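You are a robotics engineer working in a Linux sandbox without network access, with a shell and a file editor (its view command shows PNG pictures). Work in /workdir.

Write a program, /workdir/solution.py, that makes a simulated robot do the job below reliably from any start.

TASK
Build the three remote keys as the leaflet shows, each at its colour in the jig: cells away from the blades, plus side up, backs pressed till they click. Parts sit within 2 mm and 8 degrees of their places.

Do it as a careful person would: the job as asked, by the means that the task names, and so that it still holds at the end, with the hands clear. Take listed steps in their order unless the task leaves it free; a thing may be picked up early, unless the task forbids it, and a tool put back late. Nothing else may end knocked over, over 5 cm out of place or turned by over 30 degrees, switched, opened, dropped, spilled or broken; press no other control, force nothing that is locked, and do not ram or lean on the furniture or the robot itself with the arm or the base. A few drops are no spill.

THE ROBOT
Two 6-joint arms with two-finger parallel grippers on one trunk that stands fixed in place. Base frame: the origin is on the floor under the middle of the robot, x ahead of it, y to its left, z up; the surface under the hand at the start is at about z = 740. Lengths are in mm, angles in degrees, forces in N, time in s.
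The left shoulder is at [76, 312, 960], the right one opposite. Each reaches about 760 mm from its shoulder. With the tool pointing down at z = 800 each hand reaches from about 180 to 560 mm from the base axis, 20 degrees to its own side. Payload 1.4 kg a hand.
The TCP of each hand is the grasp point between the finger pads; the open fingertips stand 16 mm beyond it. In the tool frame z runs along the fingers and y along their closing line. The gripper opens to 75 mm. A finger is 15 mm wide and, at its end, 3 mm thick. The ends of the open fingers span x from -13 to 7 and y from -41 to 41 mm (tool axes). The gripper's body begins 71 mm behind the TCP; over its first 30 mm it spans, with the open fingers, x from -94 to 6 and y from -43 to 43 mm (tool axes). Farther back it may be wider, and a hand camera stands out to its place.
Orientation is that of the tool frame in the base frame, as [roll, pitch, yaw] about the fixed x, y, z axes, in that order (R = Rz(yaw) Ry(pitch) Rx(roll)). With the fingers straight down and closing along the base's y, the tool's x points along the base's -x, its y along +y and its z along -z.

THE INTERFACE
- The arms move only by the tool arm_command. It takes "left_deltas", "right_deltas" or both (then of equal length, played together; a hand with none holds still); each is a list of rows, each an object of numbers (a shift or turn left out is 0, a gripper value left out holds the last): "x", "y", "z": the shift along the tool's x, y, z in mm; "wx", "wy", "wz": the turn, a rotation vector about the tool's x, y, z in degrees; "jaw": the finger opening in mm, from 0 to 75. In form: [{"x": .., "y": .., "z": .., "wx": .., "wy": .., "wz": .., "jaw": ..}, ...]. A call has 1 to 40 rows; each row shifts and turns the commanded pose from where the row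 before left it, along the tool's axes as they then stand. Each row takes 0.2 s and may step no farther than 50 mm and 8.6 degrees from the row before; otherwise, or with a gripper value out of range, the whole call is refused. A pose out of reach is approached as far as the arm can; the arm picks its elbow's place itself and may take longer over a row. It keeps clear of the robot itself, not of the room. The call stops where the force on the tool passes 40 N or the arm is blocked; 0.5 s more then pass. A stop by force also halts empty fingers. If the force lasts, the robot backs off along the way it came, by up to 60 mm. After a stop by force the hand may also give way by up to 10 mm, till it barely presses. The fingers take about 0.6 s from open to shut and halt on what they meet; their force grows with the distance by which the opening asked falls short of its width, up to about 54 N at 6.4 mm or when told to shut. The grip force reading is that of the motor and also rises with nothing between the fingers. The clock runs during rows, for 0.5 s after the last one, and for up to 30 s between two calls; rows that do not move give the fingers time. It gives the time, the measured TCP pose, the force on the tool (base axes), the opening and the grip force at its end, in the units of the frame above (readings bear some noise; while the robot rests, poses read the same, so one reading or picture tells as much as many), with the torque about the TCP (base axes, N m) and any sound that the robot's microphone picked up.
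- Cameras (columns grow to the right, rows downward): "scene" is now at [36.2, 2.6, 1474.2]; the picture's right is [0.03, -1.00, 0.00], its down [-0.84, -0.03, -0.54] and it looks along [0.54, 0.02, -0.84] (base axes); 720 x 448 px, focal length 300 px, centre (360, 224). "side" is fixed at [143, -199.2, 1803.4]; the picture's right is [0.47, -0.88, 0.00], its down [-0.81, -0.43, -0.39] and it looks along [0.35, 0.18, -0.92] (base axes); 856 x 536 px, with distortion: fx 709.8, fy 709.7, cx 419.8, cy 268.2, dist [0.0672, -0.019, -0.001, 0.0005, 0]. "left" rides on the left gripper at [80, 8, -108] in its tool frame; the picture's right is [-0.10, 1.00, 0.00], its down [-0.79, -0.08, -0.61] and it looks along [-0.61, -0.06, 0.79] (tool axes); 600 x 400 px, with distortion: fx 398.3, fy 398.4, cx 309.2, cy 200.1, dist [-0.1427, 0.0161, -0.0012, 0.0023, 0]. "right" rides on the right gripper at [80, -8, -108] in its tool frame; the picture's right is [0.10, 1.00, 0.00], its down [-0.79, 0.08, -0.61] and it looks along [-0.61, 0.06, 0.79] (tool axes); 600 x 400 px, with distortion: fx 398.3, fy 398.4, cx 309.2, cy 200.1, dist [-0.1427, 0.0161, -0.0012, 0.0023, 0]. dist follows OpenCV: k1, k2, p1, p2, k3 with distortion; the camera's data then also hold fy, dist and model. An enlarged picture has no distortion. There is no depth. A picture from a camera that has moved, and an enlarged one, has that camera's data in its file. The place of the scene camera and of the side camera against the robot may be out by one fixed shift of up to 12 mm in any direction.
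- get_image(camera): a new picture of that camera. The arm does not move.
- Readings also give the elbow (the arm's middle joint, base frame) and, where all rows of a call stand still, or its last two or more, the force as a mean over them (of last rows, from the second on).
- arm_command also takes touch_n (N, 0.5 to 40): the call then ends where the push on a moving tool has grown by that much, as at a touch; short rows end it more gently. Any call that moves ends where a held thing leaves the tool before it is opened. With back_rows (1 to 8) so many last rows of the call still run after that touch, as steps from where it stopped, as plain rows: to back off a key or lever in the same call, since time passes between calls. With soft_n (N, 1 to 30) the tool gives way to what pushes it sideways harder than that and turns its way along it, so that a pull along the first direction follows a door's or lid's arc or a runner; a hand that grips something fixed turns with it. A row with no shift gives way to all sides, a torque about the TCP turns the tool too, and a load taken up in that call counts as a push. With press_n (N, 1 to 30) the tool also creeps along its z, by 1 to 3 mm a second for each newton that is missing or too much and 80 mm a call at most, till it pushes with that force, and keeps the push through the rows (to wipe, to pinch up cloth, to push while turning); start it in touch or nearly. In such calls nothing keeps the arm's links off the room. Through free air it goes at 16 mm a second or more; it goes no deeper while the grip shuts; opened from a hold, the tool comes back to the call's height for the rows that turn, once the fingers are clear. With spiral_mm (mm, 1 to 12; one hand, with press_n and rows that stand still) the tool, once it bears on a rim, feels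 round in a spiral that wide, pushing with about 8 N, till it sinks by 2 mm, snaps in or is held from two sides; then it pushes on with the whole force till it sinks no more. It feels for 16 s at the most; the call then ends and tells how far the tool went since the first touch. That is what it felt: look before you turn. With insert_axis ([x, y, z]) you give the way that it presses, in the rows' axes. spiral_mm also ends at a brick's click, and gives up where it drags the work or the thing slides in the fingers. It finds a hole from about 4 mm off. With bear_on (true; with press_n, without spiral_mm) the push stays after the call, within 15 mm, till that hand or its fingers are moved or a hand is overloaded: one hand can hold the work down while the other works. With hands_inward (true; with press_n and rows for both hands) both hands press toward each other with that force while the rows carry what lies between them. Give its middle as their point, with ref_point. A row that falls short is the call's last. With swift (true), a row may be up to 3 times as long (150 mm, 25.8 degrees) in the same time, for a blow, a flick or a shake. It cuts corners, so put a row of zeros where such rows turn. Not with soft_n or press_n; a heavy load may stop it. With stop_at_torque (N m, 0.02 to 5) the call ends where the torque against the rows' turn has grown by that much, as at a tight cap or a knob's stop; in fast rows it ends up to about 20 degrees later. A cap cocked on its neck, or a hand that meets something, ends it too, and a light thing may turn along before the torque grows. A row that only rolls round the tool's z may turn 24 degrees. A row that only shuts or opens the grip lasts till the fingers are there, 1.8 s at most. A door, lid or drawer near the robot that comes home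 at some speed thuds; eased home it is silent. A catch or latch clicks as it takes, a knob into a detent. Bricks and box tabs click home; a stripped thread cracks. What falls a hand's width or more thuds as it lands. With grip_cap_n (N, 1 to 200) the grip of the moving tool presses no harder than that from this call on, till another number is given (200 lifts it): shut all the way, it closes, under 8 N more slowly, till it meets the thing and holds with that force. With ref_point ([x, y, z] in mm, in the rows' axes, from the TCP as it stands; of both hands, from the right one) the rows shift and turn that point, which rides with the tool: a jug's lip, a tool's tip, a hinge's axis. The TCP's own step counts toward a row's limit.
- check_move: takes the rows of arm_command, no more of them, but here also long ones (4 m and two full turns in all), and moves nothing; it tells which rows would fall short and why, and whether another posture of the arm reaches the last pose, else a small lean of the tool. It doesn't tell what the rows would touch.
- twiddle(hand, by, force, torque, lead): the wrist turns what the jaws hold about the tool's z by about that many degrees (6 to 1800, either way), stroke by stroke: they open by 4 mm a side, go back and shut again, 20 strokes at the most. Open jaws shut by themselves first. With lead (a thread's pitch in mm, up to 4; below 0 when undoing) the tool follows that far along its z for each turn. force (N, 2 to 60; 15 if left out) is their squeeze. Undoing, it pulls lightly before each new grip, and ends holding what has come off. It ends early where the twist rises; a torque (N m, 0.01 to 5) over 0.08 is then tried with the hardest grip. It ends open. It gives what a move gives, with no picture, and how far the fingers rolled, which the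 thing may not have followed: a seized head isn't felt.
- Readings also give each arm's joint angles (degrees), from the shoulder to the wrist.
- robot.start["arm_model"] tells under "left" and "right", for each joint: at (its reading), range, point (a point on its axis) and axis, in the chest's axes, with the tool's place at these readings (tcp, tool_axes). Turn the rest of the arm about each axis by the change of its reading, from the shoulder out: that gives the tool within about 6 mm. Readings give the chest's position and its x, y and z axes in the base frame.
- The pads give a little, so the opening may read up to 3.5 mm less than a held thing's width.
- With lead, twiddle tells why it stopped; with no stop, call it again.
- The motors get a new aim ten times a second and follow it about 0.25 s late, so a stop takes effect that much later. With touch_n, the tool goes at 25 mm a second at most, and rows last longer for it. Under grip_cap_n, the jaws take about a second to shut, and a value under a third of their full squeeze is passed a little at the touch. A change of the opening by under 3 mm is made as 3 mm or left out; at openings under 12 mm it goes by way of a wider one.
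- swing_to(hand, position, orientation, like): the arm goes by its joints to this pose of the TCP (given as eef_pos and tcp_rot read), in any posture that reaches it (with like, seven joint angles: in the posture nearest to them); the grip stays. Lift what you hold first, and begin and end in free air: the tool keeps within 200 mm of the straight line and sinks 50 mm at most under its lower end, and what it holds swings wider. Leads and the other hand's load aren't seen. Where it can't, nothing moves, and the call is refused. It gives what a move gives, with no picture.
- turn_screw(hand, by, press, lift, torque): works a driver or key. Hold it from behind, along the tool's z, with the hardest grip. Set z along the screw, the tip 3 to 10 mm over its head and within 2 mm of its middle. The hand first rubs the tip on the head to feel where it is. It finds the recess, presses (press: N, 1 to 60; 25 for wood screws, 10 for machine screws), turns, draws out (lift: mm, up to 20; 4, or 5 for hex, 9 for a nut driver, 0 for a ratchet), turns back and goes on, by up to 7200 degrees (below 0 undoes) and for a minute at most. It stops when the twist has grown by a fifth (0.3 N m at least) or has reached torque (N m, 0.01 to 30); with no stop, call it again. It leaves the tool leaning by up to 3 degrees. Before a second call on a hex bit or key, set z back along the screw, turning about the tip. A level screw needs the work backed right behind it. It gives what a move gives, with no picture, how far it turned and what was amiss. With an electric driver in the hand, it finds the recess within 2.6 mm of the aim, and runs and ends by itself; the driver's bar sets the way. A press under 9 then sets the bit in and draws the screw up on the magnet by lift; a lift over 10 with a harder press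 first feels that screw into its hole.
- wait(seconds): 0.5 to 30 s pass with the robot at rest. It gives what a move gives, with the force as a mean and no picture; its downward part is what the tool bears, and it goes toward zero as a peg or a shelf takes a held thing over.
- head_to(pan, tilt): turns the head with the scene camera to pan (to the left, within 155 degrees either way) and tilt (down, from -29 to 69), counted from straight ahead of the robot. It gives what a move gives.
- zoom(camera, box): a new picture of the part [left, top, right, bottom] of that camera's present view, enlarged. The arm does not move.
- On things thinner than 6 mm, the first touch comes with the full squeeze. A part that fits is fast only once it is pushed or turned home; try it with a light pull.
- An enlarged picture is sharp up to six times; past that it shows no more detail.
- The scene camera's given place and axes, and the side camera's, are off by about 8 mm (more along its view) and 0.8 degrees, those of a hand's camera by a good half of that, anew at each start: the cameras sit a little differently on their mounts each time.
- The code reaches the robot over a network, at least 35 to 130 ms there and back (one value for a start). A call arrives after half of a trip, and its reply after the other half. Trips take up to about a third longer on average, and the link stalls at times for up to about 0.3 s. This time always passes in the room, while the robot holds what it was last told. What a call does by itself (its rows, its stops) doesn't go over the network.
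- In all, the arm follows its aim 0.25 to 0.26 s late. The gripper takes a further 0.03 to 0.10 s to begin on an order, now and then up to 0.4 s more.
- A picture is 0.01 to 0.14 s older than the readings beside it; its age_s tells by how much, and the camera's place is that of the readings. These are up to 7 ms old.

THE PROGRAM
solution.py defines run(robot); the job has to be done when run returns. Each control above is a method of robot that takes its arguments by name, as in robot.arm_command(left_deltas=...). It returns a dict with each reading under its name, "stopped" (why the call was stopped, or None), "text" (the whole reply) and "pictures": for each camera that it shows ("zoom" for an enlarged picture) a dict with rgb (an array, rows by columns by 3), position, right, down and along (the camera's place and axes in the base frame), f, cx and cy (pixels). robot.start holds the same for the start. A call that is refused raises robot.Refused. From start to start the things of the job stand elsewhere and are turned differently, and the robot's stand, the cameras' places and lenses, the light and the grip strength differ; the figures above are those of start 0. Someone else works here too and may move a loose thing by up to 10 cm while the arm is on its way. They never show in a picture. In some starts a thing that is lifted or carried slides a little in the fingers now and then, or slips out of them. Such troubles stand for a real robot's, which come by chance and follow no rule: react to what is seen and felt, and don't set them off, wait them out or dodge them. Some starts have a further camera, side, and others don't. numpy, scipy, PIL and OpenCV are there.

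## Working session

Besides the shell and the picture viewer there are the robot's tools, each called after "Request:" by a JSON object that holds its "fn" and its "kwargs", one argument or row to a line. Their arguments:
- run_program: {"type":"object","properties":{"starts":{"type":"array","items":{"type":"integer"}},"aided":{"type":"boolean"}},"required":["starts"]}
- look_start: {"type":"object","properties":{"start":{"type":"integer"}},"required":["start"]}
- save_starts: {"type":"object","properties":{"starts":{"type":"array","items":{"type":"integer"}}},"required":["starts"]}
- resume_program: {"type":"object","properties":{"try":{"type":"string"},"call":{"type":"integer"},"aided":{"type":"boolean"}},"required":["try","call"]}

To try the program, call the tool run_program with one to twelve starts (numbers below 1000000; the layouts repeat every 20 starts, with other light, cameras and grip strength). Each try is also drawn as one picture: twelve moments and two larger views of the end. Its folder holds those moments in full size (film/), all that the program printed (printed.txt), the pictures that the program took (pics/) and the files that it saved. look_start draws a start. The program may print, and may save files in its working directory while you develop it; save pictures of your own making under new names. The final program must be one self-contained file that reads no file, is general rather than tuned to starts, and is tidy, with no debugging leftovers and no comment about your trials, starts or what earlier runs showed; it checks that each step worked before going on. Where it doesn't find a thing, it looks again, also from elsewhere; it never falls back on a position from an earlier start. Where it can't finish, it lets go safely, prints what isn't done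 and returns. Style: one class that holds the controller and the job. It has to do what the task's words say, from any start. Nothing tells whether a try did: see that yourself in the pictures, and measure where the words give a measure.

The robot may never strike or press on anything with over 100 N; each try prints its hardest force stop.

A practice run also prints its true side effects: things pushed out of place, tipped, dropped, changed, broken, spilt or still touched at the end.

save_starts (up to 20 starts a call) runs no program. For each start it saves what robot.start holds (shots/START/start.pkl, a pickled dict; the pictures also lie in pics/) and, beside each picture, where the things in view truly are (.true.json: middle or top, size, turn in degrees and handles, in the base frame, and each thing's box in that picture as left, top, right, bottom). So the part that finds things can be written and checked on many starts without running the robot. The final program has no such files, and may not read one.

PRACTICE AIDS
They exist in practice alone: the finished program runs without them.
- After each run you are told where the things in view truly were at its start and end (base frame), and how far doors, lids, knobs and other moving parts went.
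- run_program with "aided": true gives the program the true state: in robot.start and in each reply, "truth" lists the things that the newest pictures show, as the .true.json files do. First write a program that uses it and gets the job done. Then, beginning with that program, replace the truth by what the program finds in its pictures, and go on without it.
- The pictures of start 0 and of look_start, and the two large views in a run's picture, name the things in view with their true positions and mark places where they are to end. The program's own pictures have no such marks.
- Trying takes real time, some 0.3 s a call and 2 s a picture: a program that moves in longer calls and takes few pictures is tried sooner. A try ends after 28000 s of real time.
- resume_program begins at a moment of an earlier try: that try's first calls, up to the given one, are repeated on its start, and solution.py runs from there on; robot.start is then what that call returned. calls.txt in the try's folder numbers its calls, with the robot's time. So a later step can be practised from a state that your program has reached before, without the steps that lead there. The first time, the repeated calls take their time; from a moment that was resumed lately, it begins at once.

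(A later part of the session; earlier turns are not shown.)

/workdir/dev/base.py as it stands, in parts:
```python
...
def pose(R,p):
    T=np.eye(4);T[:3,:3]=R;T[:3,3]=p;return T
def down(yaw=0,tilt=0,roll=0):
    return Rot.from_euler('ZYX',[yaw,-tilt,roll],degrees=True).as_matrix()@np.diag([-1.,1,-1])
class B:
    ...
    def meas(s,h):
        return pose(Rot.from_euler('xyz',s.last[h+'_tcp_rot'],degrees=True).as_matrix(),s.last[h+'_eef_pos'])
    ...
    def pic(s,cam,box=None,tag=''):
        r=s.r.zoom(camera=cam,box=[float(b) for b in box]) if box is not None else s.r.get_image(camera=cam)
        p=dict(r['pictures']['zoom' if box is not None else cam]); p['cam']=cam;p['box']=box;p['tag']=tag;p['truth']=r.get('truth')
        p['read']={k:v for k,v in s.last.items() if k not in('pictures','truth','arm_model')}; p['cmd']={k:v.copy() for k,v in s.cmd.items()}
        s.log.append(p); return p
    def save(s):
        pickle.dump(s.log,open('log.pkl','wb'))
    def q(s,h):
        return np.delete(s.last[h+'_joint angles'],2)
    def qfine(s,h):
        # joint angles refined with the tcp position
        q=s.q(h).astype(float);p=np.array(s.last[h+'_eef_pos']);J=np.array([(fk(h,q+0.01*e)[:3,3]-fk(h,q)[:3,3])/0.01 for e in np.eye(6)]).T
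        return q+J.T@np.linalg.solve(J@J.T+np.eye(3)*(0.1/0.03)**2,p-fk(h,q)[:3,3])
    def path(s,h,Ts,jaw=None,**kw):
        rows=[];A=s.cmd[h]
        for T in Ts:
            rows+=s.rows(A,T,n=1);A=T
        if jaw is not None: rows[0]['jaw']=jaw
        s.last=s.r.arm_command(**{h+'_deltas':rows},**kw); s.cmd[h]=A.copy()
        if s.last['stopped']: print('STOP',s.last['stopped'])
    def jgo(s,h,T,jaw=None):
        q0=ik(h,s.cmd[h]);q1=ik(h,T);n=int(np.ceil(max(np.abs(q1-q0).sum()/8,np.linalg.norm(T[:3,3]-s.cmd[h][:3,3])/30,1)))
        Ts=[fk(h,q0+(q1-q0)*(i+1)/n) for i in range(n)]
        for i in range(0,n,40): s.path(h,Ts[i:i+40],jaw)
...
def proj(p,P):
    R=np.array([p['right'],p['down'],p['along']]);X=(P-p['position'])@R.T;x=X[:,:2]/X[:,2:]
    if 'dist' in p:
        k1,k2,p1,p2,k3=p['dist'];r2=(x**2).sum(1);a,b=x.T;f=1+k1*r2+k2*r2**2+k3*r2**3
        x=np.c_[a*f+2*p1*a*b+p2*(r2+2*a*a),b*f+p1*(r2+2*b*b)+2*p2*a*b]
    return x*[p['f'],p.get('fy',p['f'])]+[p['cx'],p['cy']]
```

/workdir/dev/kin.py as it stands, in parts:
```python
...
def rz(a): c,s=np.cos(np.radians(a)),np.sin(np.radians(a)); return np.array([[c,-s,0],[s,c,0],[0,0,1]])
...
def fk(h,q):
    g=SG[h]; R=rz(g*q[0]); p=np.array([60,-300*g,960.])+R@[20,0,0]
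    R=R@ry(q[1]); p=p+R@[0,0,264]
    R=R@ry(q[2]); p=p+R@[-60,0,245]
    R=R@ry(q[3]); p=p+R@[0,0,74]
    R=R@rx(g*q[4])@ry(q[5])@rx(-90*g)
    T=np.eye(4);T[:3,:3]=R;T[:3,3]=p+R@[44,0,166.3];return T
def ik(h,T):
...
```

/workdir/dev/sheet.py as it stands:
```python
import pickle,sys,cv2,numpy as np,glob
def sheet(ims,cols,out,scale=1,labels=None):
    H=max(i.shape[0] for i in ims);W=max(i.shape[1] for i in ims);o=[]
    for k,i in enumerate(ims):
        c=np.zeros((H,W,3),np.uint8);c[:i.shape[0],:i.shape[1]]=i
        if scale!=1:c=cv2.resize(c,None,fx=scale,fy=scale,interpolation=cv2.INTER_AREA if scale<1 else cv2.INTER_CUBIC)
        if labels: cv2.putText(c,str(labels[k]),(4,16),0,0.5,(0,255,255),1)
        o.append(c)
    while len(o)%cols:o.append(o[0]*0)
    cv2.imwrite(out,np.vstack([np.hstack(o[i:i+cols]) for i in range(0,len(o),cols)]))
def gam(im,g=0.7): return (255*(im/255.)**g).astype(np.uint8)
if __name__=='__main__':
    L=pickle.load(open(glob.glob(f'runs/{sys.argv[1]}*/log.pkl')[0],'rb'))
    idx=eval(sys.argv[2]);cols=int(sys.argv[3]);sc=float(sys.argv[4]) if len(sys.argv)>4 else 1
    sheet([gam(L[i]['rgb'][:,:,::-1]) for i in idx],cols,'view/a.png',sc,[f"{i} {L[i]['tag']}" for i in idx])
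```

View /workdir/view/a.png

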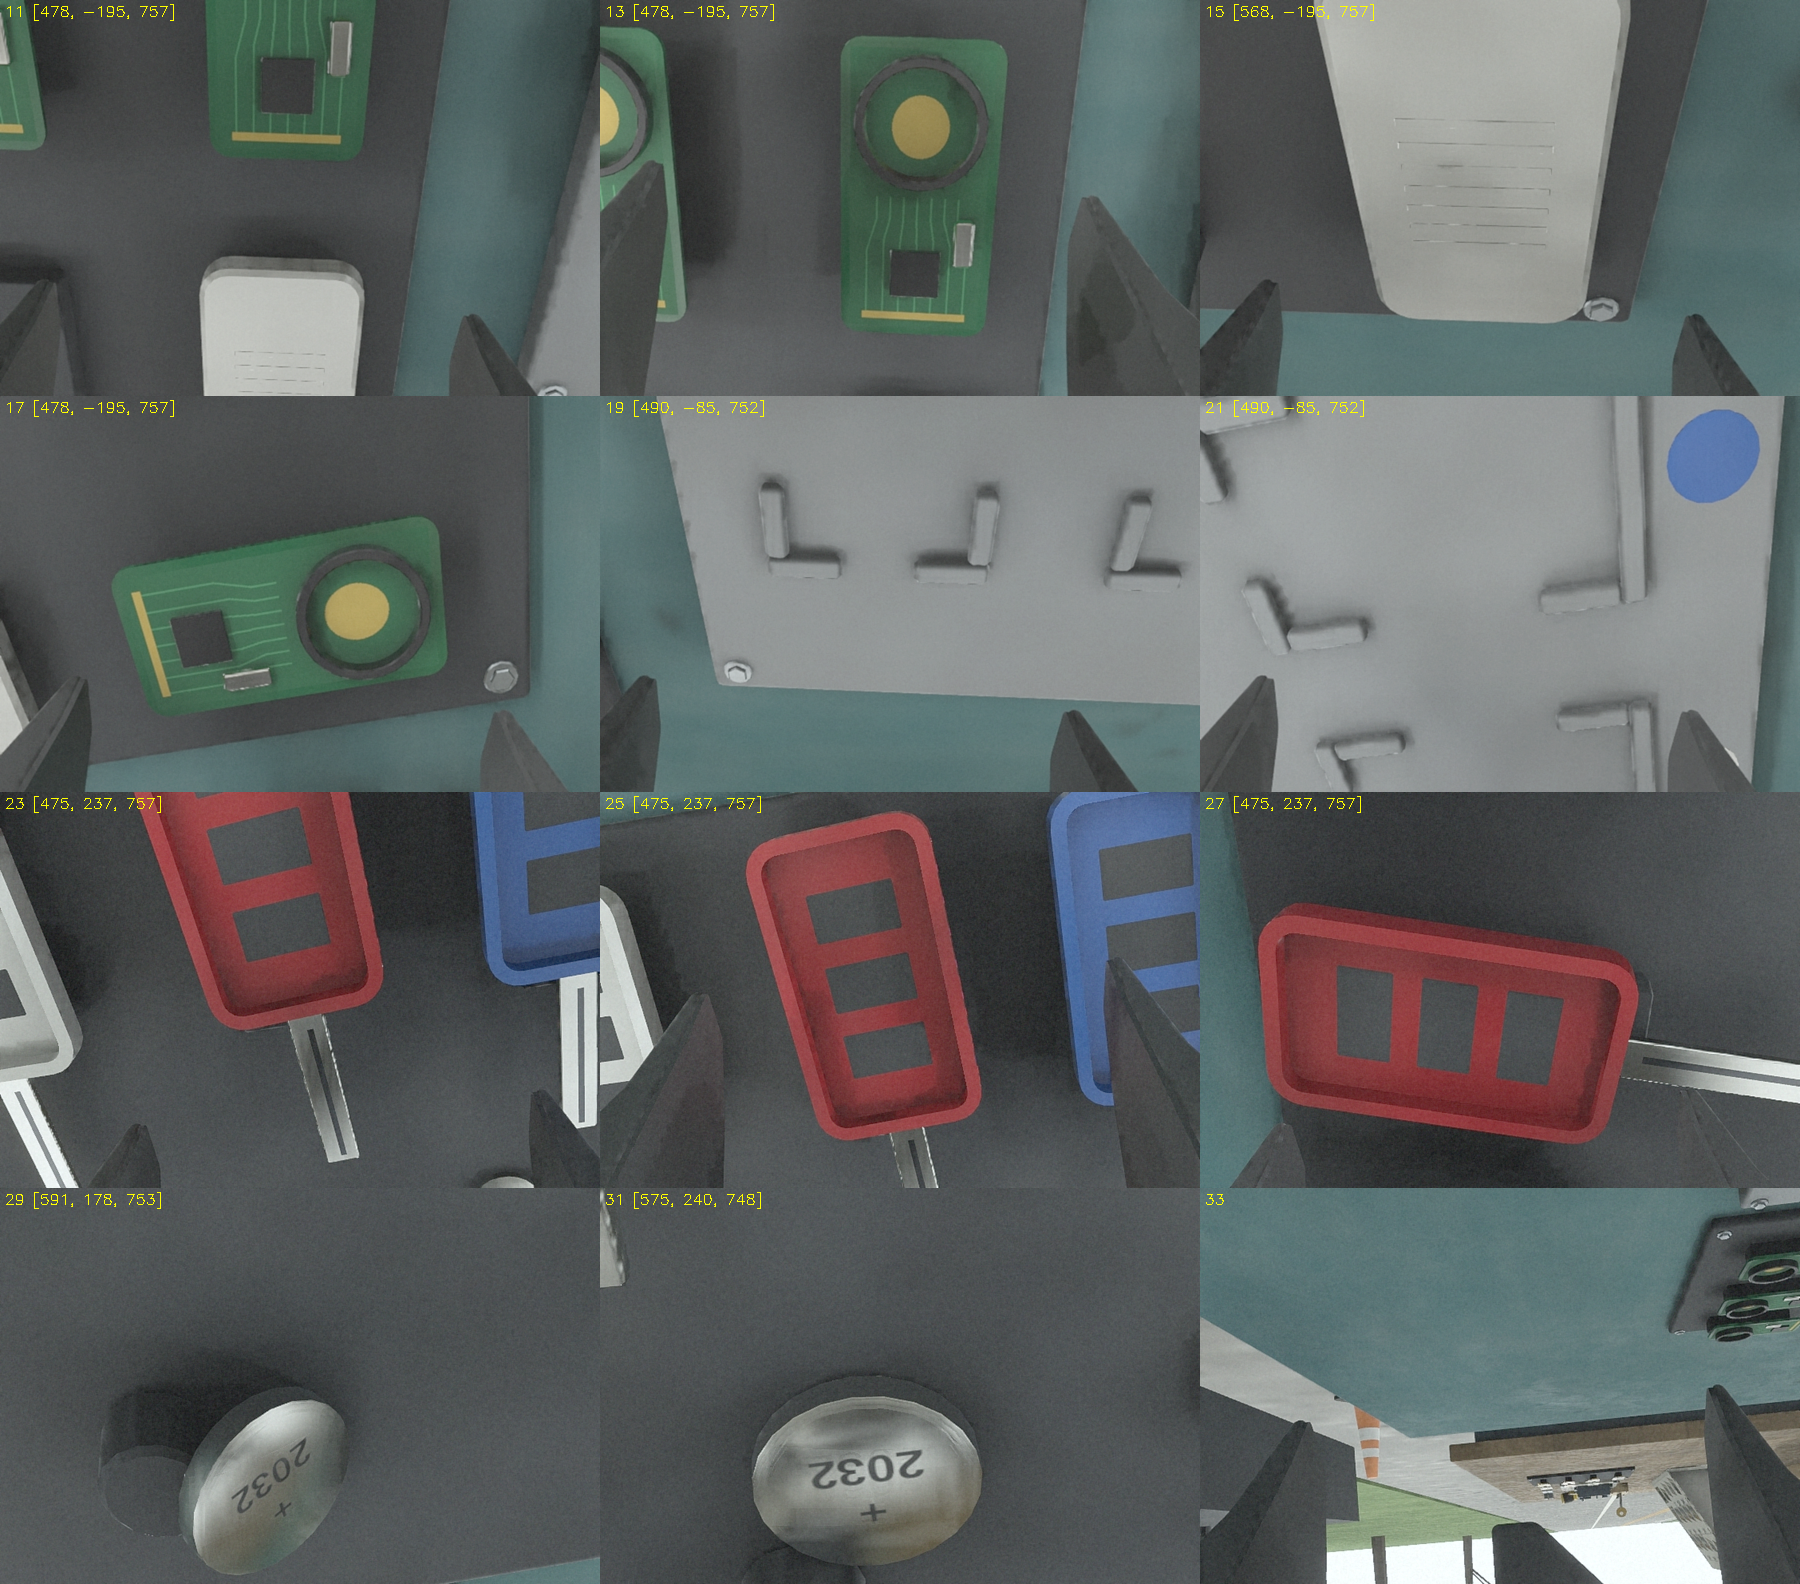

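```bash
cd /workdir; cat > dev/util.py <<'EOF'
import sys;sys.path.insert(0,'/workdir/dev')
import glob
from kin import *
from base import *
from sheet import sheet,gam
def load(n): return pickle.load(open(glob.glob(f'/workdir/runs/{n}*/log.pkl')[0],'rb'))
def ortho(p,c,z,w,h,res=4,yaw=0,grid=10):
    # x up, y left
    u,v=np.meshgrid((np.arange(w*res)+.5)/res-w/2,(np.arange(h*res)+.5)/res-h/2)
    P=np.c_[-v.ravel(),-u.ravel(),0*u.ravel()]@rz(yaw).T+[c[0],c[1],z]
    m=(proj(p,P)-0.5).reshape(h*res,w*res,2).astype(np.float32)
    im=gam(cv2.remap(p['rgb'][:,:,::-1].copy(),m[...,0],m[...,1],cv2.INTER_CUBIC))
    if grid:
        for a in np.arange(-(w//2//grid)*grid,w/2,grid):
            for b in np.arange(-(h//2//grid)*grid,h/2,grid):
                x,y=int((a+w/2)*res),int((b+h/2)*res); im[y:y+2,x:x+2]=(0,255,255) if a and b else (0,0,255)
    return im
EOF
python3 - <<'EOF'
import sys;sys.path.insert(0,'/workdir/dev')
from util import *
L=load('004')
sheet([ortho(L[7],[500,-15],752,260,180),ortho(L[2],[500,-15],752,260,180),ortho(L[6],[520,235],746,260,200),ortho(L[8],[520,-260],746,260,200)],2,'view/a.png')
EOF
```

```text
(no output)
```

View /workdir/view/a.png

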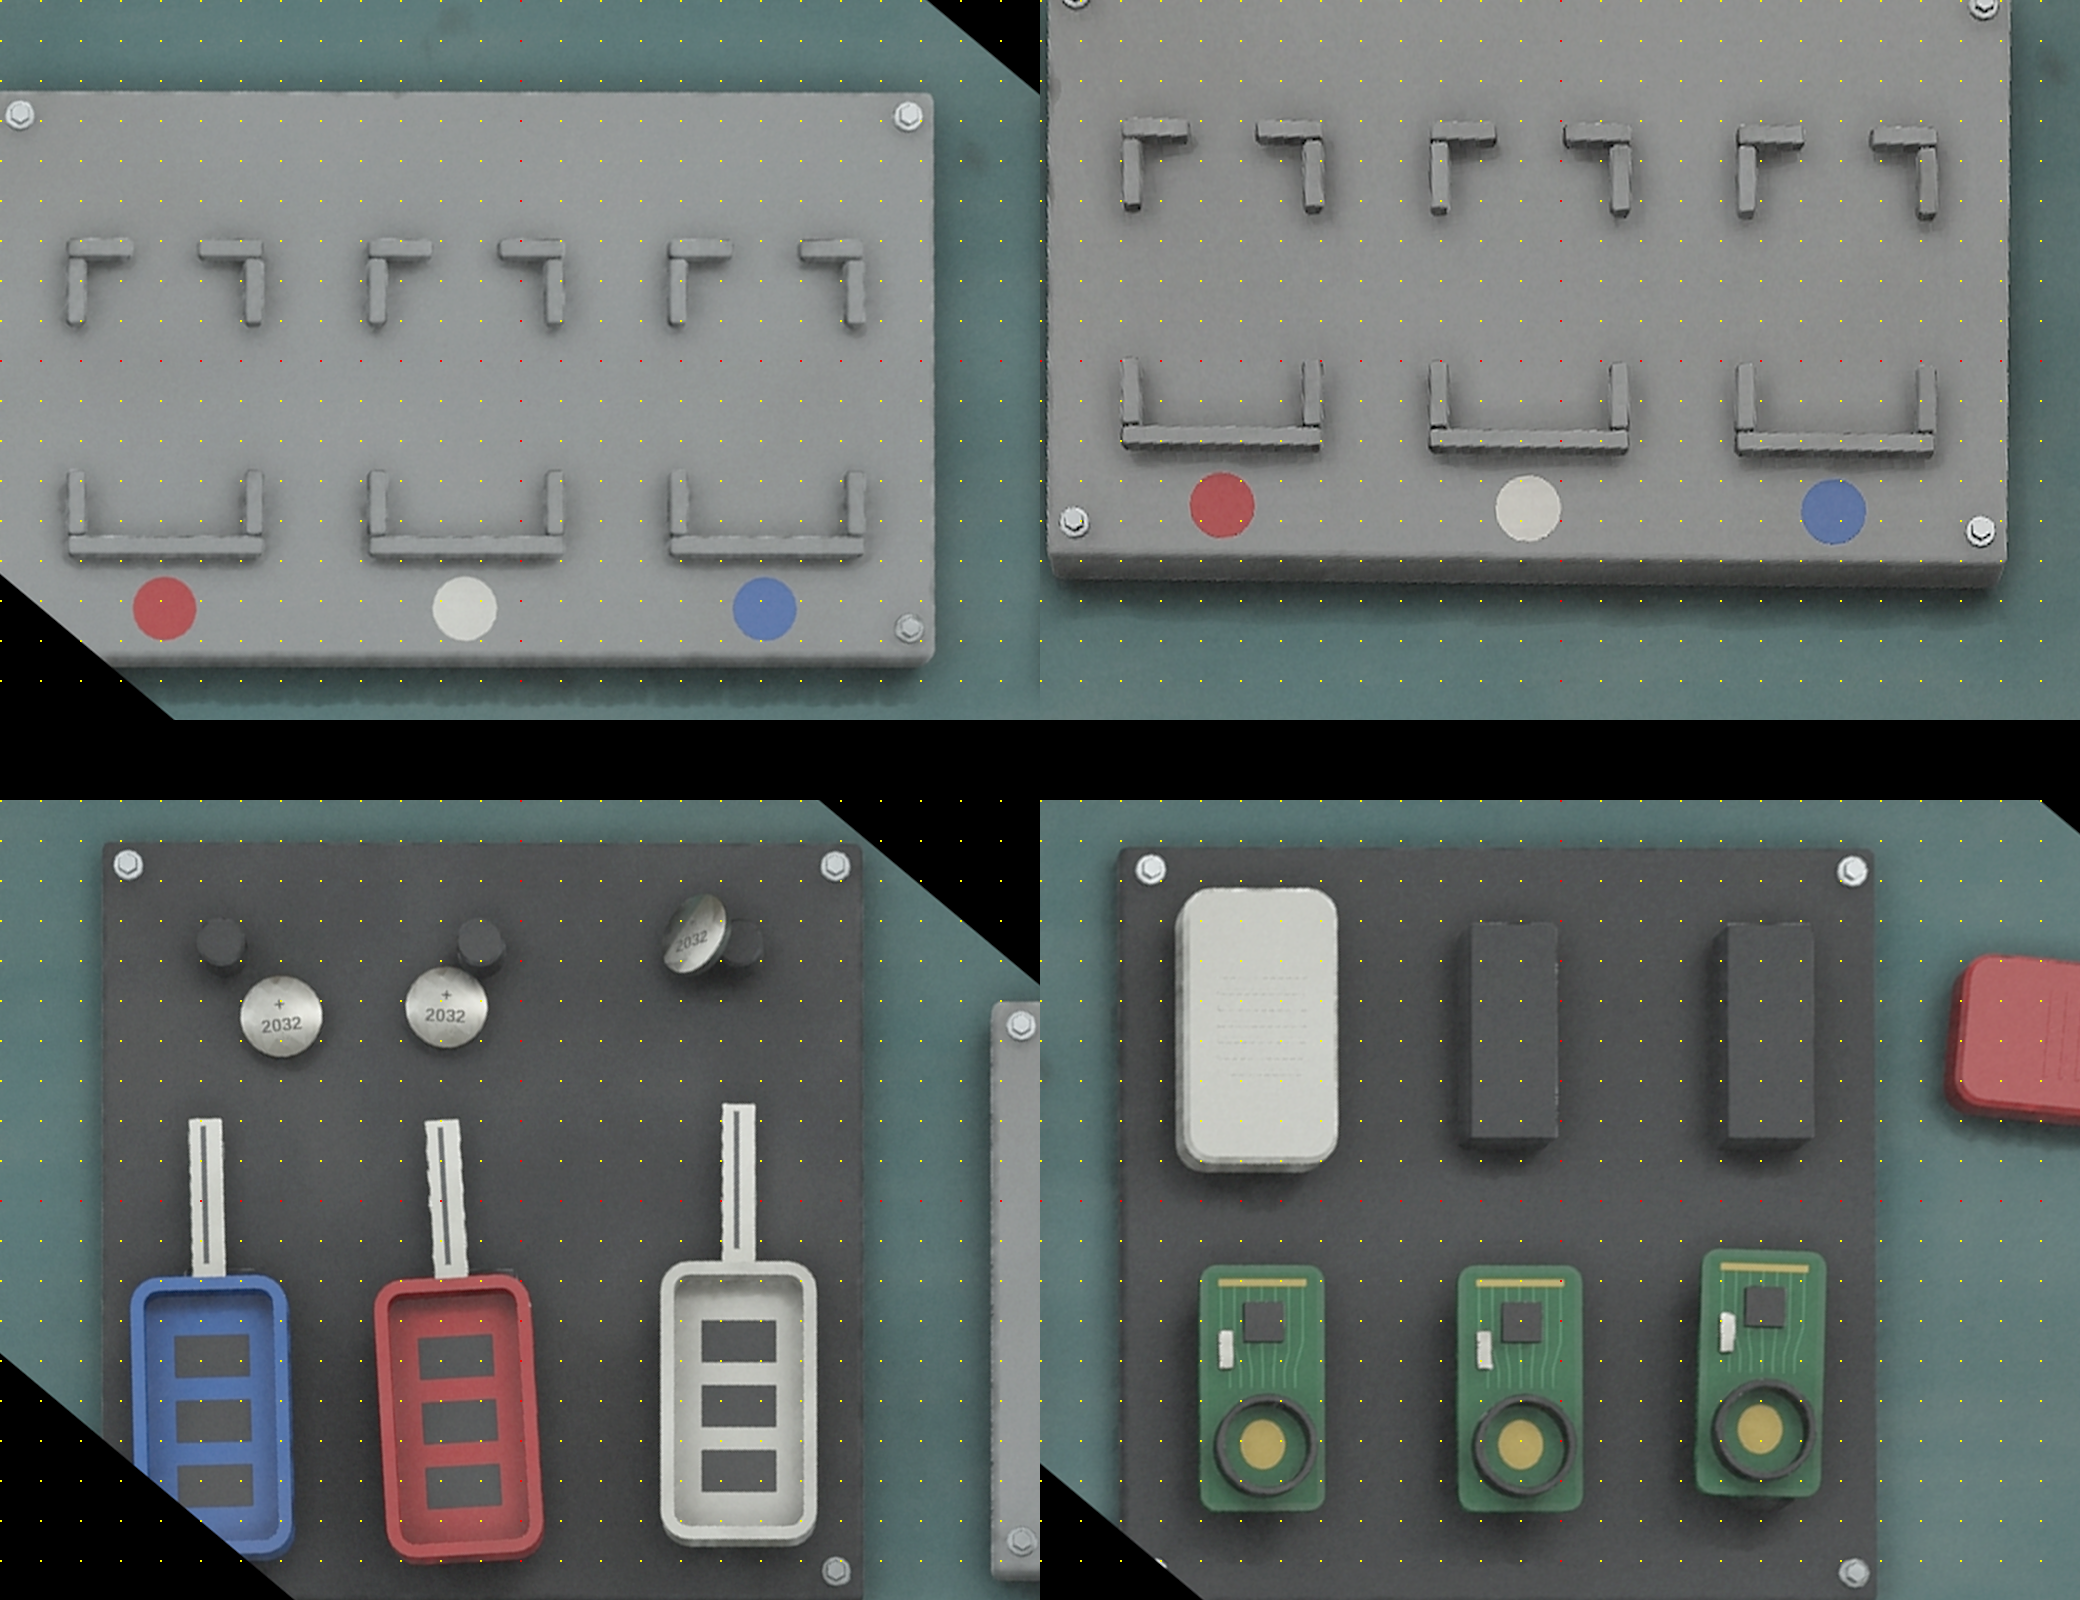

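```bash
cd /workdir; cat > dev/e3.py <<'EOF'
def run(robot):
    b=B(robot);h='right';out={}
    T0=pose(down(0,15),[490,-70,815]);b.jgo(h,T0,jaw=40);q0=ik(h,T0)
    for j in range(6):
        rec=[];q=q0.copy();st=0.1 if j<3 else 0.15
        for sg,n in((1,18),(-1,36),(1,18)):
            for i in range(n):
                q[j]+=sg*st;b.path(h,[fk(h,q)]);rec.append(np.r_[q,b.qfine(h)])
                if i%6==5 : b.pic(h,tag=f'ramp{j}')
        out[f'ramp{j}']=np.array(rec)
    rng=np.random.default_rng(0)
    for name,a0,N,per in [('a',[.8,1.6,1.4,1.,1.2,1.2],16,1),('b',[.8,1.6,1.4,1.,1.2,1.2],36,1),('c',[.8,1.6,1.4,1.,1.2,1.2],36,2),('d',[1.2,2.2,2.,1.3,1.6,1.6],24,1)]:
        rec=[]
        for t in range(10):
            T=T0.copy();T[:3,3]+=rng.uniform(-6,6,3);q=ik(h,T)
            Ts=[fk(h,q+np.array(a0)*[1,1,-1,1,1,1]*(1-i/N)*(-1)**(i//per)) for i in range(N+1)]
            b.path(h,Ts);rec.append(np.r_[q,b.qfine(h),b.meas(h)[:3,3]-T[:3,3]]);b.pic(h,tag='dith'+name)
        out[name]=np.array(rec)
    pickle.dump(out,open('out.pkl','wb'));b.save()
EOF
cat dev/kin.py dev/base.py dev/e3.py > solution.py
```

```text
(no output)
```

Request:
{"fn": "run_program", "kwargs": {
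  "starts": [1]
}}

```text
start 1: the program ran to its end; ended at 633 s after 585 calls; force stops 0; side effects: none; picture: runs/005_start1/film.png
truly, at the start (base frame, mm): key shell middle [489.0, 237.0, 759.0], turned -87.0 degrees; circuit board middle [478.0, -195.0, 759.0], turned -90.0 degrees; coin cell middle [572.0, 281.0, 748.0], turned -83.0 degrees; key shell middle [493.0, 167.0, 759.0], turned -90.0 degrees; circuit board middle [478.0, -259.0, 759.0], turned -90.0 degrees; coin cell middle [575.0, 240.0, 748.0], turned -93.0 degrees; key shell middle [489.0, 297.0, 759.0], turned -89.0 degrees; circuit board middle [481.0, -319.0, 759.0], turned -92.0 degrees; coin cell middle [591.0, 178.0, 753.0], turned -85.0 degrees; key back middle [568.0, -407.0, 744.0], turned -6.0 degrees; key back middle [568.0, -195.0, 754.0], turned -90.0 degrees; key back middle [668.0, -314.0, 744.0], turned -23.0 degrees
truly, at the end (base frame, mm): key shell middle [489.0, 237.0, 759.0], turned -87.0 degrees; circuit board middle [478.0, -195.0, 759.0], turned -90.0 degrees; coin cell middle [572.0, 281.0, 748.0], turned -83.0 degrees; key shell middle [493.0, 167.0, 759.0], turned -90.0 degrees; circuit board middle [478.0, -259.0, 759.0], turned -90.0 degrees; coin cell middle [575.0, 240.0, 748.0], turned -93.0 degrees; key shell middle [489.0, 297.0, 759.0], turned -89.0 degrees; circuit board middle [481.0, -319.0, 759.0], turned -92.0 degrees; coin cell middle [591.0, 178.0, 753.0], turned -85.0 degrees; key back middle [568.0, -407.0, 744.0], turned -6.0 degrees; key back middle [568.0, -195.0, 754.0], turned -90.0 degrees; key back middle [668.0, -314.0, 744.0], turned -23.0 degrees; leaflet middle [772.0, -36.0, 873.0], turned -80.0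 degrees
```

```bash
cd /workdir; python3 -c "import matplotlib; print(matplotlib.__version__)"; cat >> dev/util.py <<'EOF'
def plot(series,w=600,h=300,title='',dots=False):
    im=np.full((h,w,3),255,np.uint8);xs=np.concatenate([s[0] for s in series]);ys=np.concatenate([s[1] for s in series])
    x0,x1,y0,y1=xs.min(),xs.max()+1e-9,ys.min(),ys.max()+1e-9;cols=[(200,0,0),(0,0,220),(0,150,0),(0,150,200),(150,0,150),(0,0,0)]
    f=lambda x,y:np.c_[45+(x-x0)/(x1-x0)*(w-55),h-20-(y-y0)/(y1-y0)*(h-45)].astype(np.int32)
    for t in np.linspace(0,1,5):
        y=y0+t*(y1-y0);p=f(np.array([x0]),np.array([y]))[0];cv2.line(im,(45,p[1]),(w,p[1]),(220,220,220));cv2.putText(im,f'{y:.2f}',(0,p[1]+4),0,.4,(0,0,0))
        x=x0+t*(x1-x0);p=f(np.array([x]),np.array([y0]))[0];cv2.putText(im,f'{x:.1f}',(p[0]-20,h-4),0,.4,(0,0,0))
    for s,c in zip(series,cols*5):
        P=f(np.array(s[0],float),np.array(s[1],float))
        if not dots: cv2.polylines(im,[P],False,c)
        for p in P:cv2.circle(im,tuple(p),2,c,-1)
    cv2.putText(im,title,(60,15),0,.5,(0,0,0));return im
EOF
python3 - <<'EOF'
import sys;sys.path.insert(0,'/workdir/dev')
from util import *
o=pickle.load(open(glob.glob('runs/005*/out.pkl')[0],'rb'))
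ims=[]
for j in range(6):
    r=o[f'ramp{j}'];c=r[-1,j];ims.append(plot([(r[:,j]-c,r[:,6+j]-c),(r[:,j]-c,r[:,j]-c)],title=f'J{j+1}'))
sheet(ims,3,'view/a.png')
for n in 'abcd':
    r=o[n];e=r[:,6:12]-r[:,:6];print(n,e.mean(0),e.std(0),r[:,12:].mean(0),r[:,12:].std(0))
EOF
```

```text
a [0.02 0.12 0.04 0.03 0.09 0.15] [0.06 0.19 0.26 0.14 0.07 0.11] [-0.55 -0.3  -1.17] [1.15 0.44 2.25]
b [ 0.02  0.22  0.2  -0.05  0.08  0.24] [0.05 0.09 0.32 0.27 0.07 0.09] [-1.21 -0.59 -2.69] [0.65 0.6  1.4 ]
c [-0.03  0.01  0.25 -0.06  0.11  0.22] [0.03 0.16 0.17 0.13 0.07 0.07] [-0.69 -0.86 -1.18] [0.61 0.44 1.17]
d [-0.15  0.02  0.22  0.02  0.01  0.06] [0.08 0.15 0.17 0.17 0.12 0.05] [-0.51 -1.74 -1.11] [0.84 0.42 1.14]Traceback (most recent call last):
  File "<string>", line 1, in <module>
    import matplotlib; print(matplotlib.__version__)
    ^^^^^^^^^^^^^^^^^
ModuleNotFoundError: No module named 'matplotlib'
```

View /workdir/view/a.png

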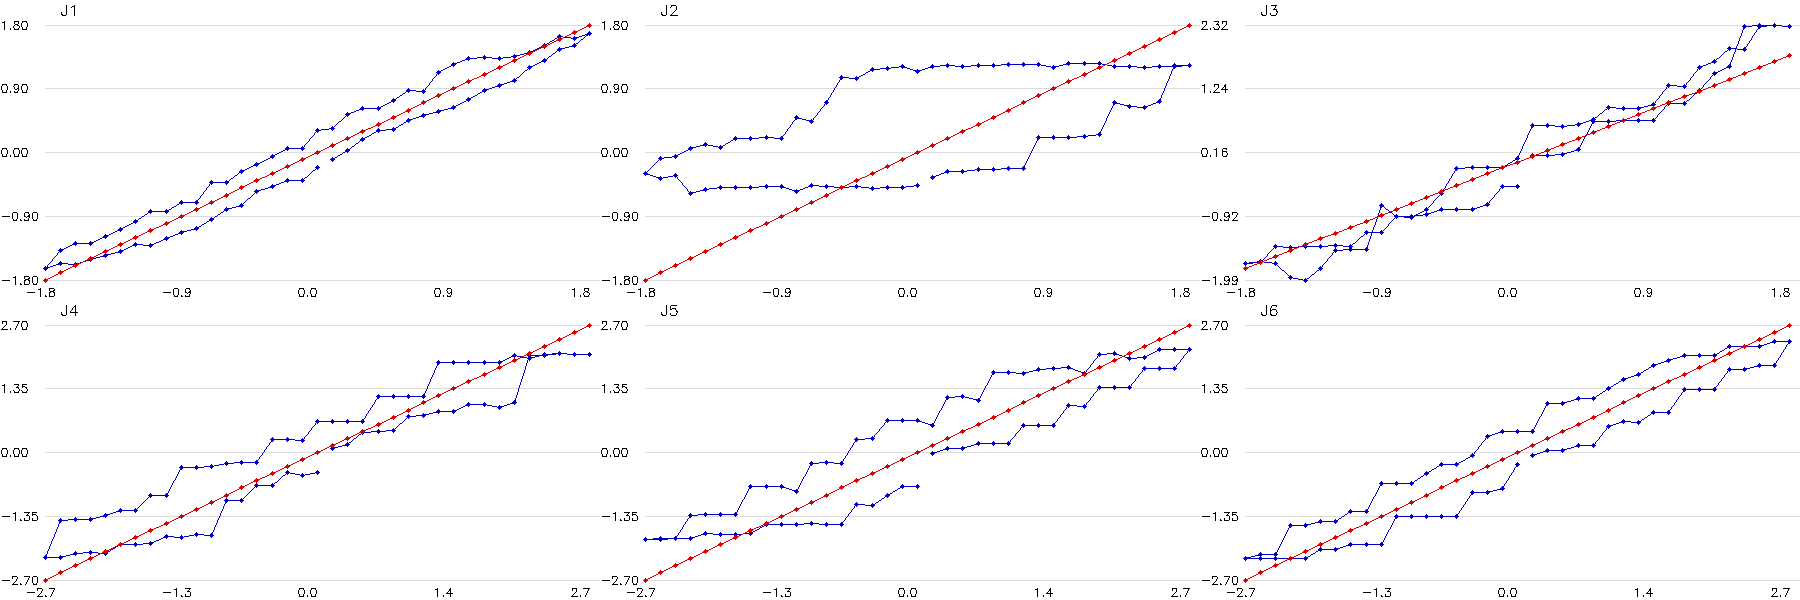

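```bash
cd /workdir; python3 - <<'EOF'
import sys;sys.path.insert(0,'/workdir/dev')
from util import *
o=pickle.load(open(glob.glob('runs/005*/out.pkl')[0],'rb'))
for j in range(6):
    r=o[f'ramp{j}'];e=r[:,6:]-r[:,:6];print(j,e.mean(0),np.diff(r[:,6:],axis=0).std(0))
EOF
cat > dev/e4.py <<'EOF'
def run(robot):
    b=B(robot);h='right';out={}
    T0=pose(down(0,15),[490,-70,815]);b.jgo(h,T0,jaw=40)
    b.path(h,[fk(h,b.qfine(h))]*2)
    rng=np.random.default_rng(0)
    for j,amps in enumerate([(.2,.3,.4,.5,.7,.9),(.6,1,1.4,1.8,2.2,2.6),(.4,.7,1,1.3,1.6,2),(.4,.7,1,1.3,1.7,2.2),(.4,.7,1,1.3,1.7,2.2),(.4,.7,1,1.3,1.7,2.2)]):
        rec=[]
        for sg in (1,-1,-1,1):
          for a in amps:
            for k in range(2):
                q=b.qfine(h);d=np.eye(6)[j]*a*sg
                b.path(h,[fk(h,q),fk(h,q+d),fk(h,q)]);rec.append(np.r_[a*sg,q,b.qfine(h)-q])
        out[j]=np.array(rec)
    pickle.dump(out,open('out.pkl','wb'));b.save()
EOF
cat dev/kin.py dev/base.py dev/e4.py > solution.py
```

```text
0 [ 0.02 -0.36  0.19 -0.06 -0.26 -0.13] [0.12 0.04 0.07 0.08 0.03 0.04]
1 [-0.12  0.36 -0.17  0.14 -0.16 -0.14] [0.04 0.13 0.13 0.13 0.03 0.05]
2 [-0.1  -0.37  0.03  0.07 -0.05 -0.15] [0.07 0.03 0.21 0.1  0.04 0.02]
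3 [-0.09 -0.18 -0.09  0.1   0.04 -0.14] [0.06 0.03 0.1  0.25 0.05 0.05]
4 [-0.07 -0.12 -0.06  0.02  0.09 -0.09] [0.06 0.03 0.07 0.07 0.22 0.04]
5 [-0.06 -0.1  -0.05  0.11 -0.37  0.01] [0.05 0.02 0.04 0.03 0.05 0.22]
```

Request:
{"fn": "run_program", "kwargs": {
  "starts": [1]
}}

```text
start 1: the program ran to its end; ended at 362 s after 290 calls; force stops 0; side effects: none; picture: runs/006_start1/film.png
truly, at the start (base frame, mm): key shell middle [489.0, 237.0, 759.0], turned -87.0 degrees; circuit board middle [478.0, -195.0, 759.0], turned -90.0 degrees; coin cell middle [572.0, 281.0, 748.0], turned -83.0 degrees; key shell middle [493.0, 167.0, 759.0], turned -90.0 degrees; circuit board middle [478.0, -259.0, 759.0], turned -90.0 degrees; coin cell middle [575.0, 240.0, 748.0], turned -93.0 degrees; key shell middle [489.0, 297.0, 759.0], turned -89.0 degrees; circuit board middle [481.0, -319.0, 759.0], turned -92.0 degrees; coin cell middle [591.0, 178.0, 753.0], turned -85.0 degrees; key back middle [568.0, -407.0, 744.0], turned -6.0 degrees; key back middle [568.0, -195.0, 754.0], turned -90.0 degrees; key back middle [668.0, -314.0, 744.0], turned -23.0 degrees
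truly, at the end (base frame, mm): key shell middle [489.0, 237.0, 759.0], turned -87.0 degrees; circuit board middle [478.0, -195.0, 759.0], turned -90.0 degrees; coin cell middle [572.0, 281.0, 748.0], turned -83.0 degrees; key shell middle [493.0, 167.0, 759.0], turned -90.0 degrees; circuit board middle [478.0, -259.0, 759.0], turned -90.0 degrees; coin cell middle [575.0, 240.0, 748.0], turned -93.0 degrees; key shell middle [489.0, 297.0, 759.0], turned -89.0 degrees; circuit board middle [481.0, -319.0, 759.0], turned -92.0 degrees; coin cell middle [591.0, 178.0, 753.0], turned -85.0 degrees; key back middle [568.0, -407.0, 744.0], turned -6.0 degrees; key back middle [568.0, -195.0, 754.0], turned -90.0 degrees; key back middle [668.0, -314.0, 744.0], turned -23.0 degrees; leaflet middle [772.0, -36.0, 873.0], turned -80.0 degrees
```

```bash
cd /workdir; python3 - <<'EOF'
import sys;sys.path.insert(0,'/workdir/dev')
from util import *
o=pickle.load(open(glob.glob('runs/006*/out.pkl')[0],'rb'))
ims=[]
for j in range(6):
    r=o[j];ims.append(plot([(r[:,0],r[:,7+j])],title=f'J{j+1}',dots=True));print(r[:,7:].std(0))
sheet(ims,3,'view/a.png')
EOF
```

```text
[0.08 0.04 0.12 0.07 0.04 0.04]
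[0.08 0.61 0.83 0.37 0.05 0.04]
[0.06 1.13 2.71 1.48 0.06 0.08]
[0.04 0.13 0.25 0.25 0.06 0.05]
[0.08 0.09 0.23 0.31 0.27 0.05]
[0.06 0.04 0.21 0.38 0.11 0.35]
```

View /workdir/view/a.png

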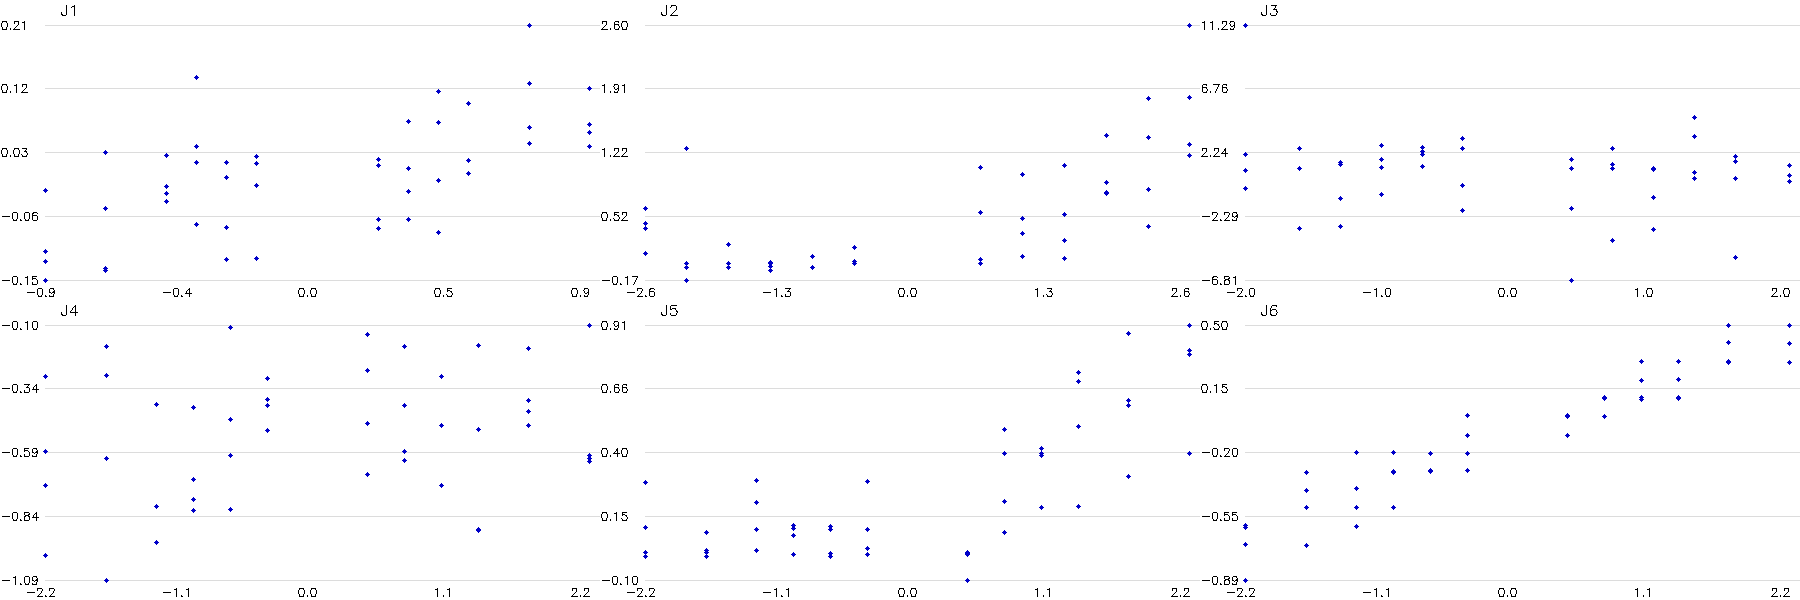

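```bash
cd /workdir; python3 - <<'EOF'
import sys;sys.path.insert(0,'/workdir/dev')
from util import *
o=pickle.load(open(glob.glob('runs/006*/out.pkl')[0],'rb'))
r=np.vstack([o[j] for j in range(6)])
ims=[plot([(np.arange(len(r)),r[:,1+j])],title=f'J{j+1}') for j in range(6)]
P=np.array([fk('right',q)[:3,3] for q in r[:,1:7]])
ims+=[plot([(np.arange(len(r)),P[:,j])],title='xyz'[j]) for j in range(3)]
o=pickle.load(open(glob.glob('runs/005*/out.pkl')[0],'rb'))
r=np.vstack([o[f'ramp{j}'] for j in range(6)])
ims+=[plot([(np.arange(len(r)),r[:,6+j]-r[:,j])],title=f'ramp err J{j+1}') for j in range(6)]
sheet(ims,3,'view/a.png')
EOF
```

```text
(no output)
```

View /workdir/view/a.png

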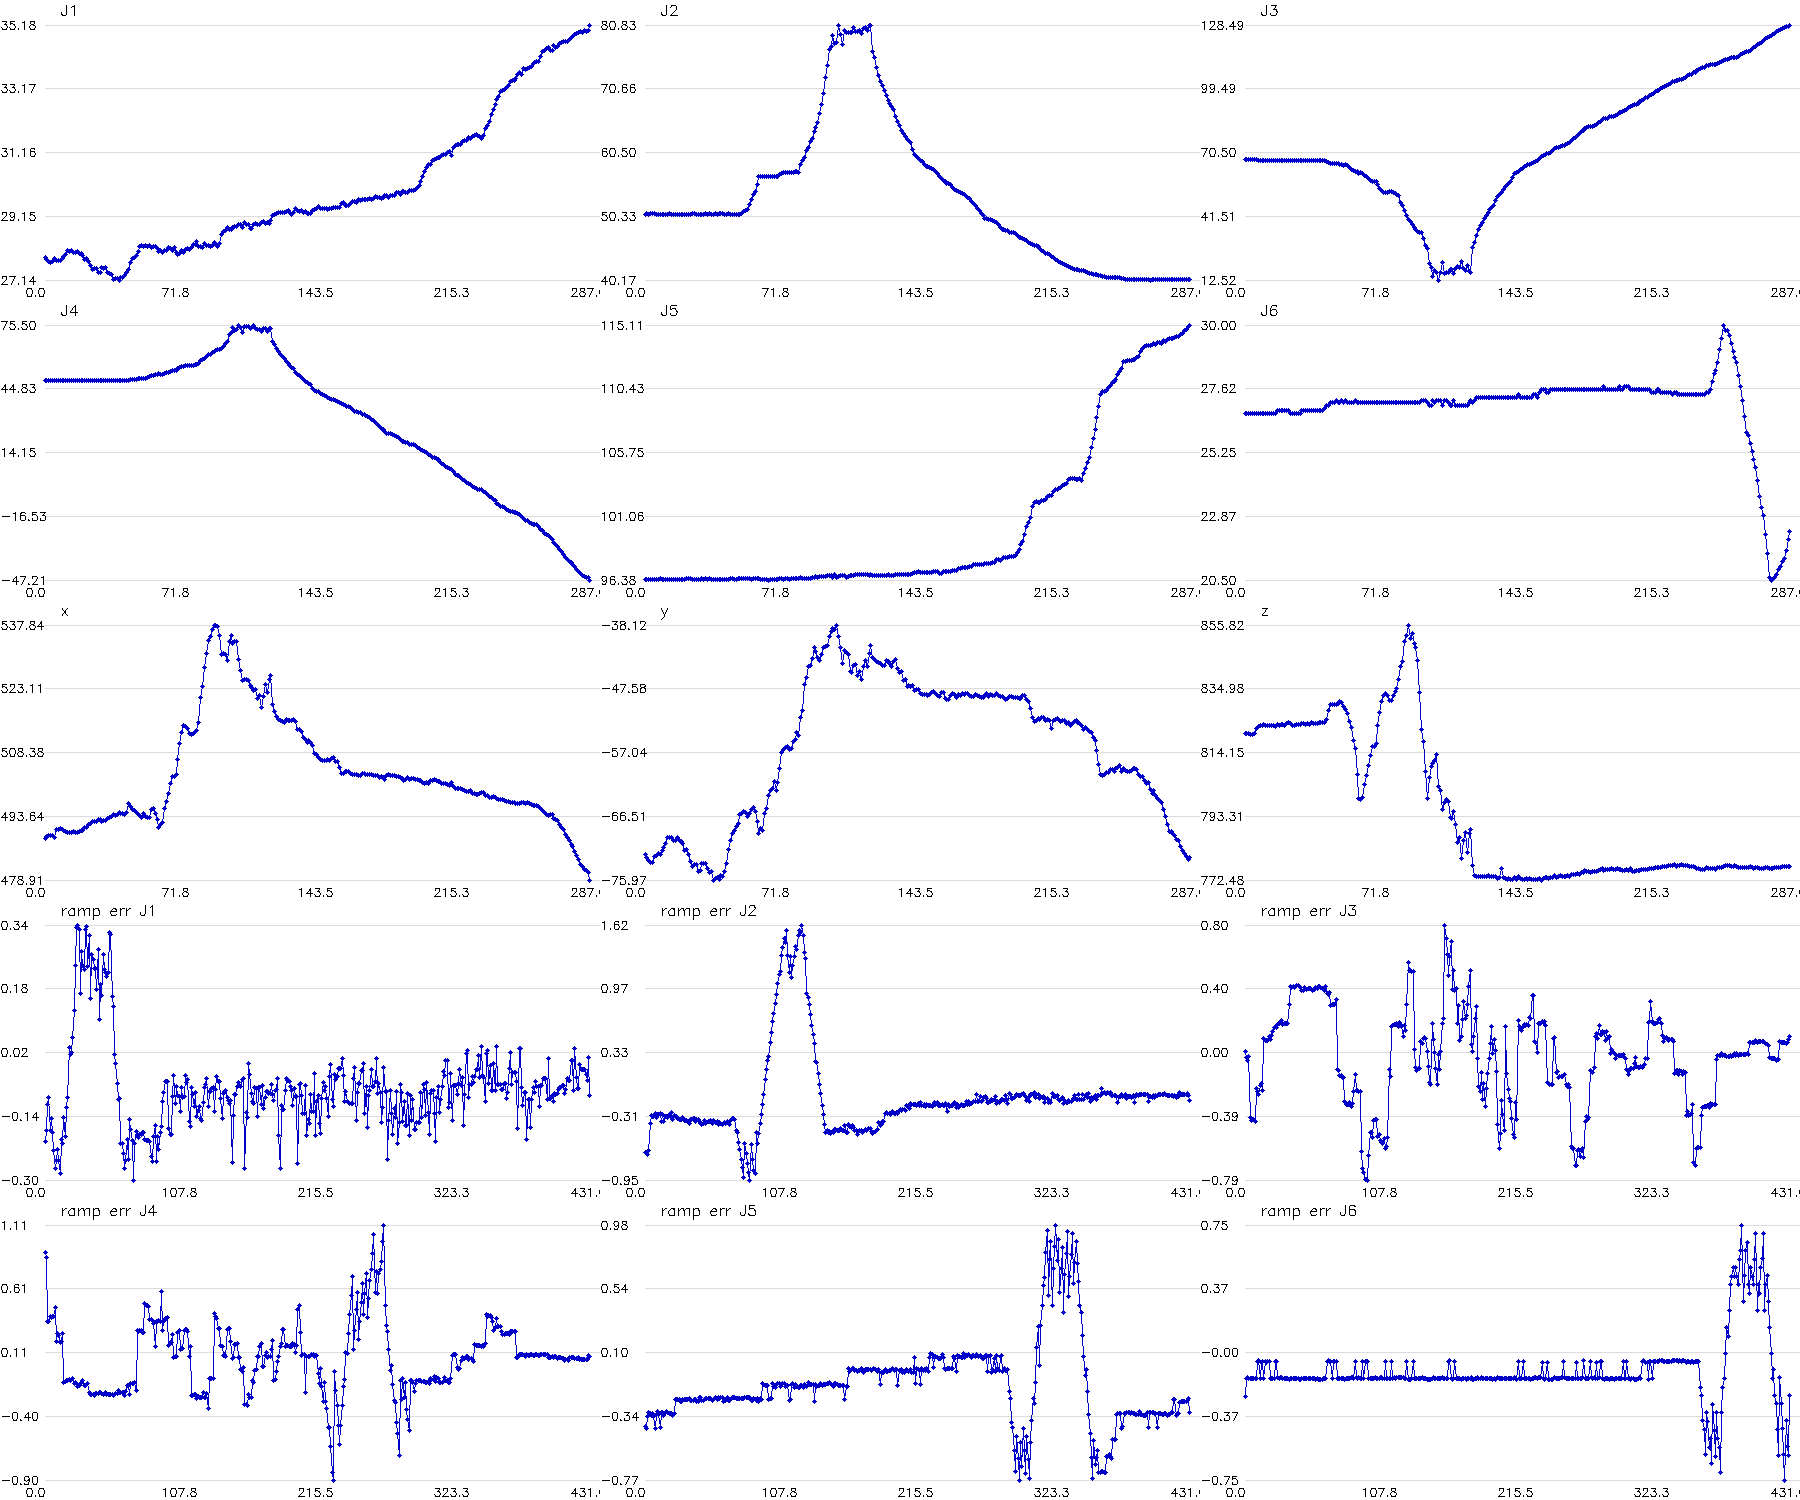

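```bash
cd /workdir; cat > dev/e5.py <<'EOF'
def run(robot):
    b=B(robot);h='right';rec=[]
    T0=pose(down(0,15),[490,-70,840]);b.jgo(h,T0,jaw=40);q0=ik(h,T0)
    def call(rows):
        b.last=robot.arm_command(right_deltas=rows);rec.append(np.r_[b.qfine(h)-q0,b.meas(h)[:3,3]-T0[:3,3]])
    for i in range(20): call([{'x':0}])
    for i in range(20): call([{'x':0.001*(-1)**i}])
    for i in range(20): call([{'x':0.1*(-1)**i}])
    for i in range(20): call([{'x':0.1},{'x':-0.1}]*5)
    for i in range(20): call([{'x':0}]*10)
    for i in range(20): call([{'x':0.5*(-1)**i}])
    for i in range(20): call([{'z':0.5*(-1)**i}])
    for i in range(20): call([{'wz':0.3*(-1)**i}])
    for i in range(20): call([{'z':-10},{'z':-10},{'z':10},{'z':10}])
    for i in range(20): call([{'z':-10},{'z':-10}]+[{'z':1}]*20)
    pickle.dump(np.array(rec),open('out.pkl','wb'))
EOF
cat dev/kin.py dev/base.py dev/e5.py > solution.py
```

```text
(no output)
```

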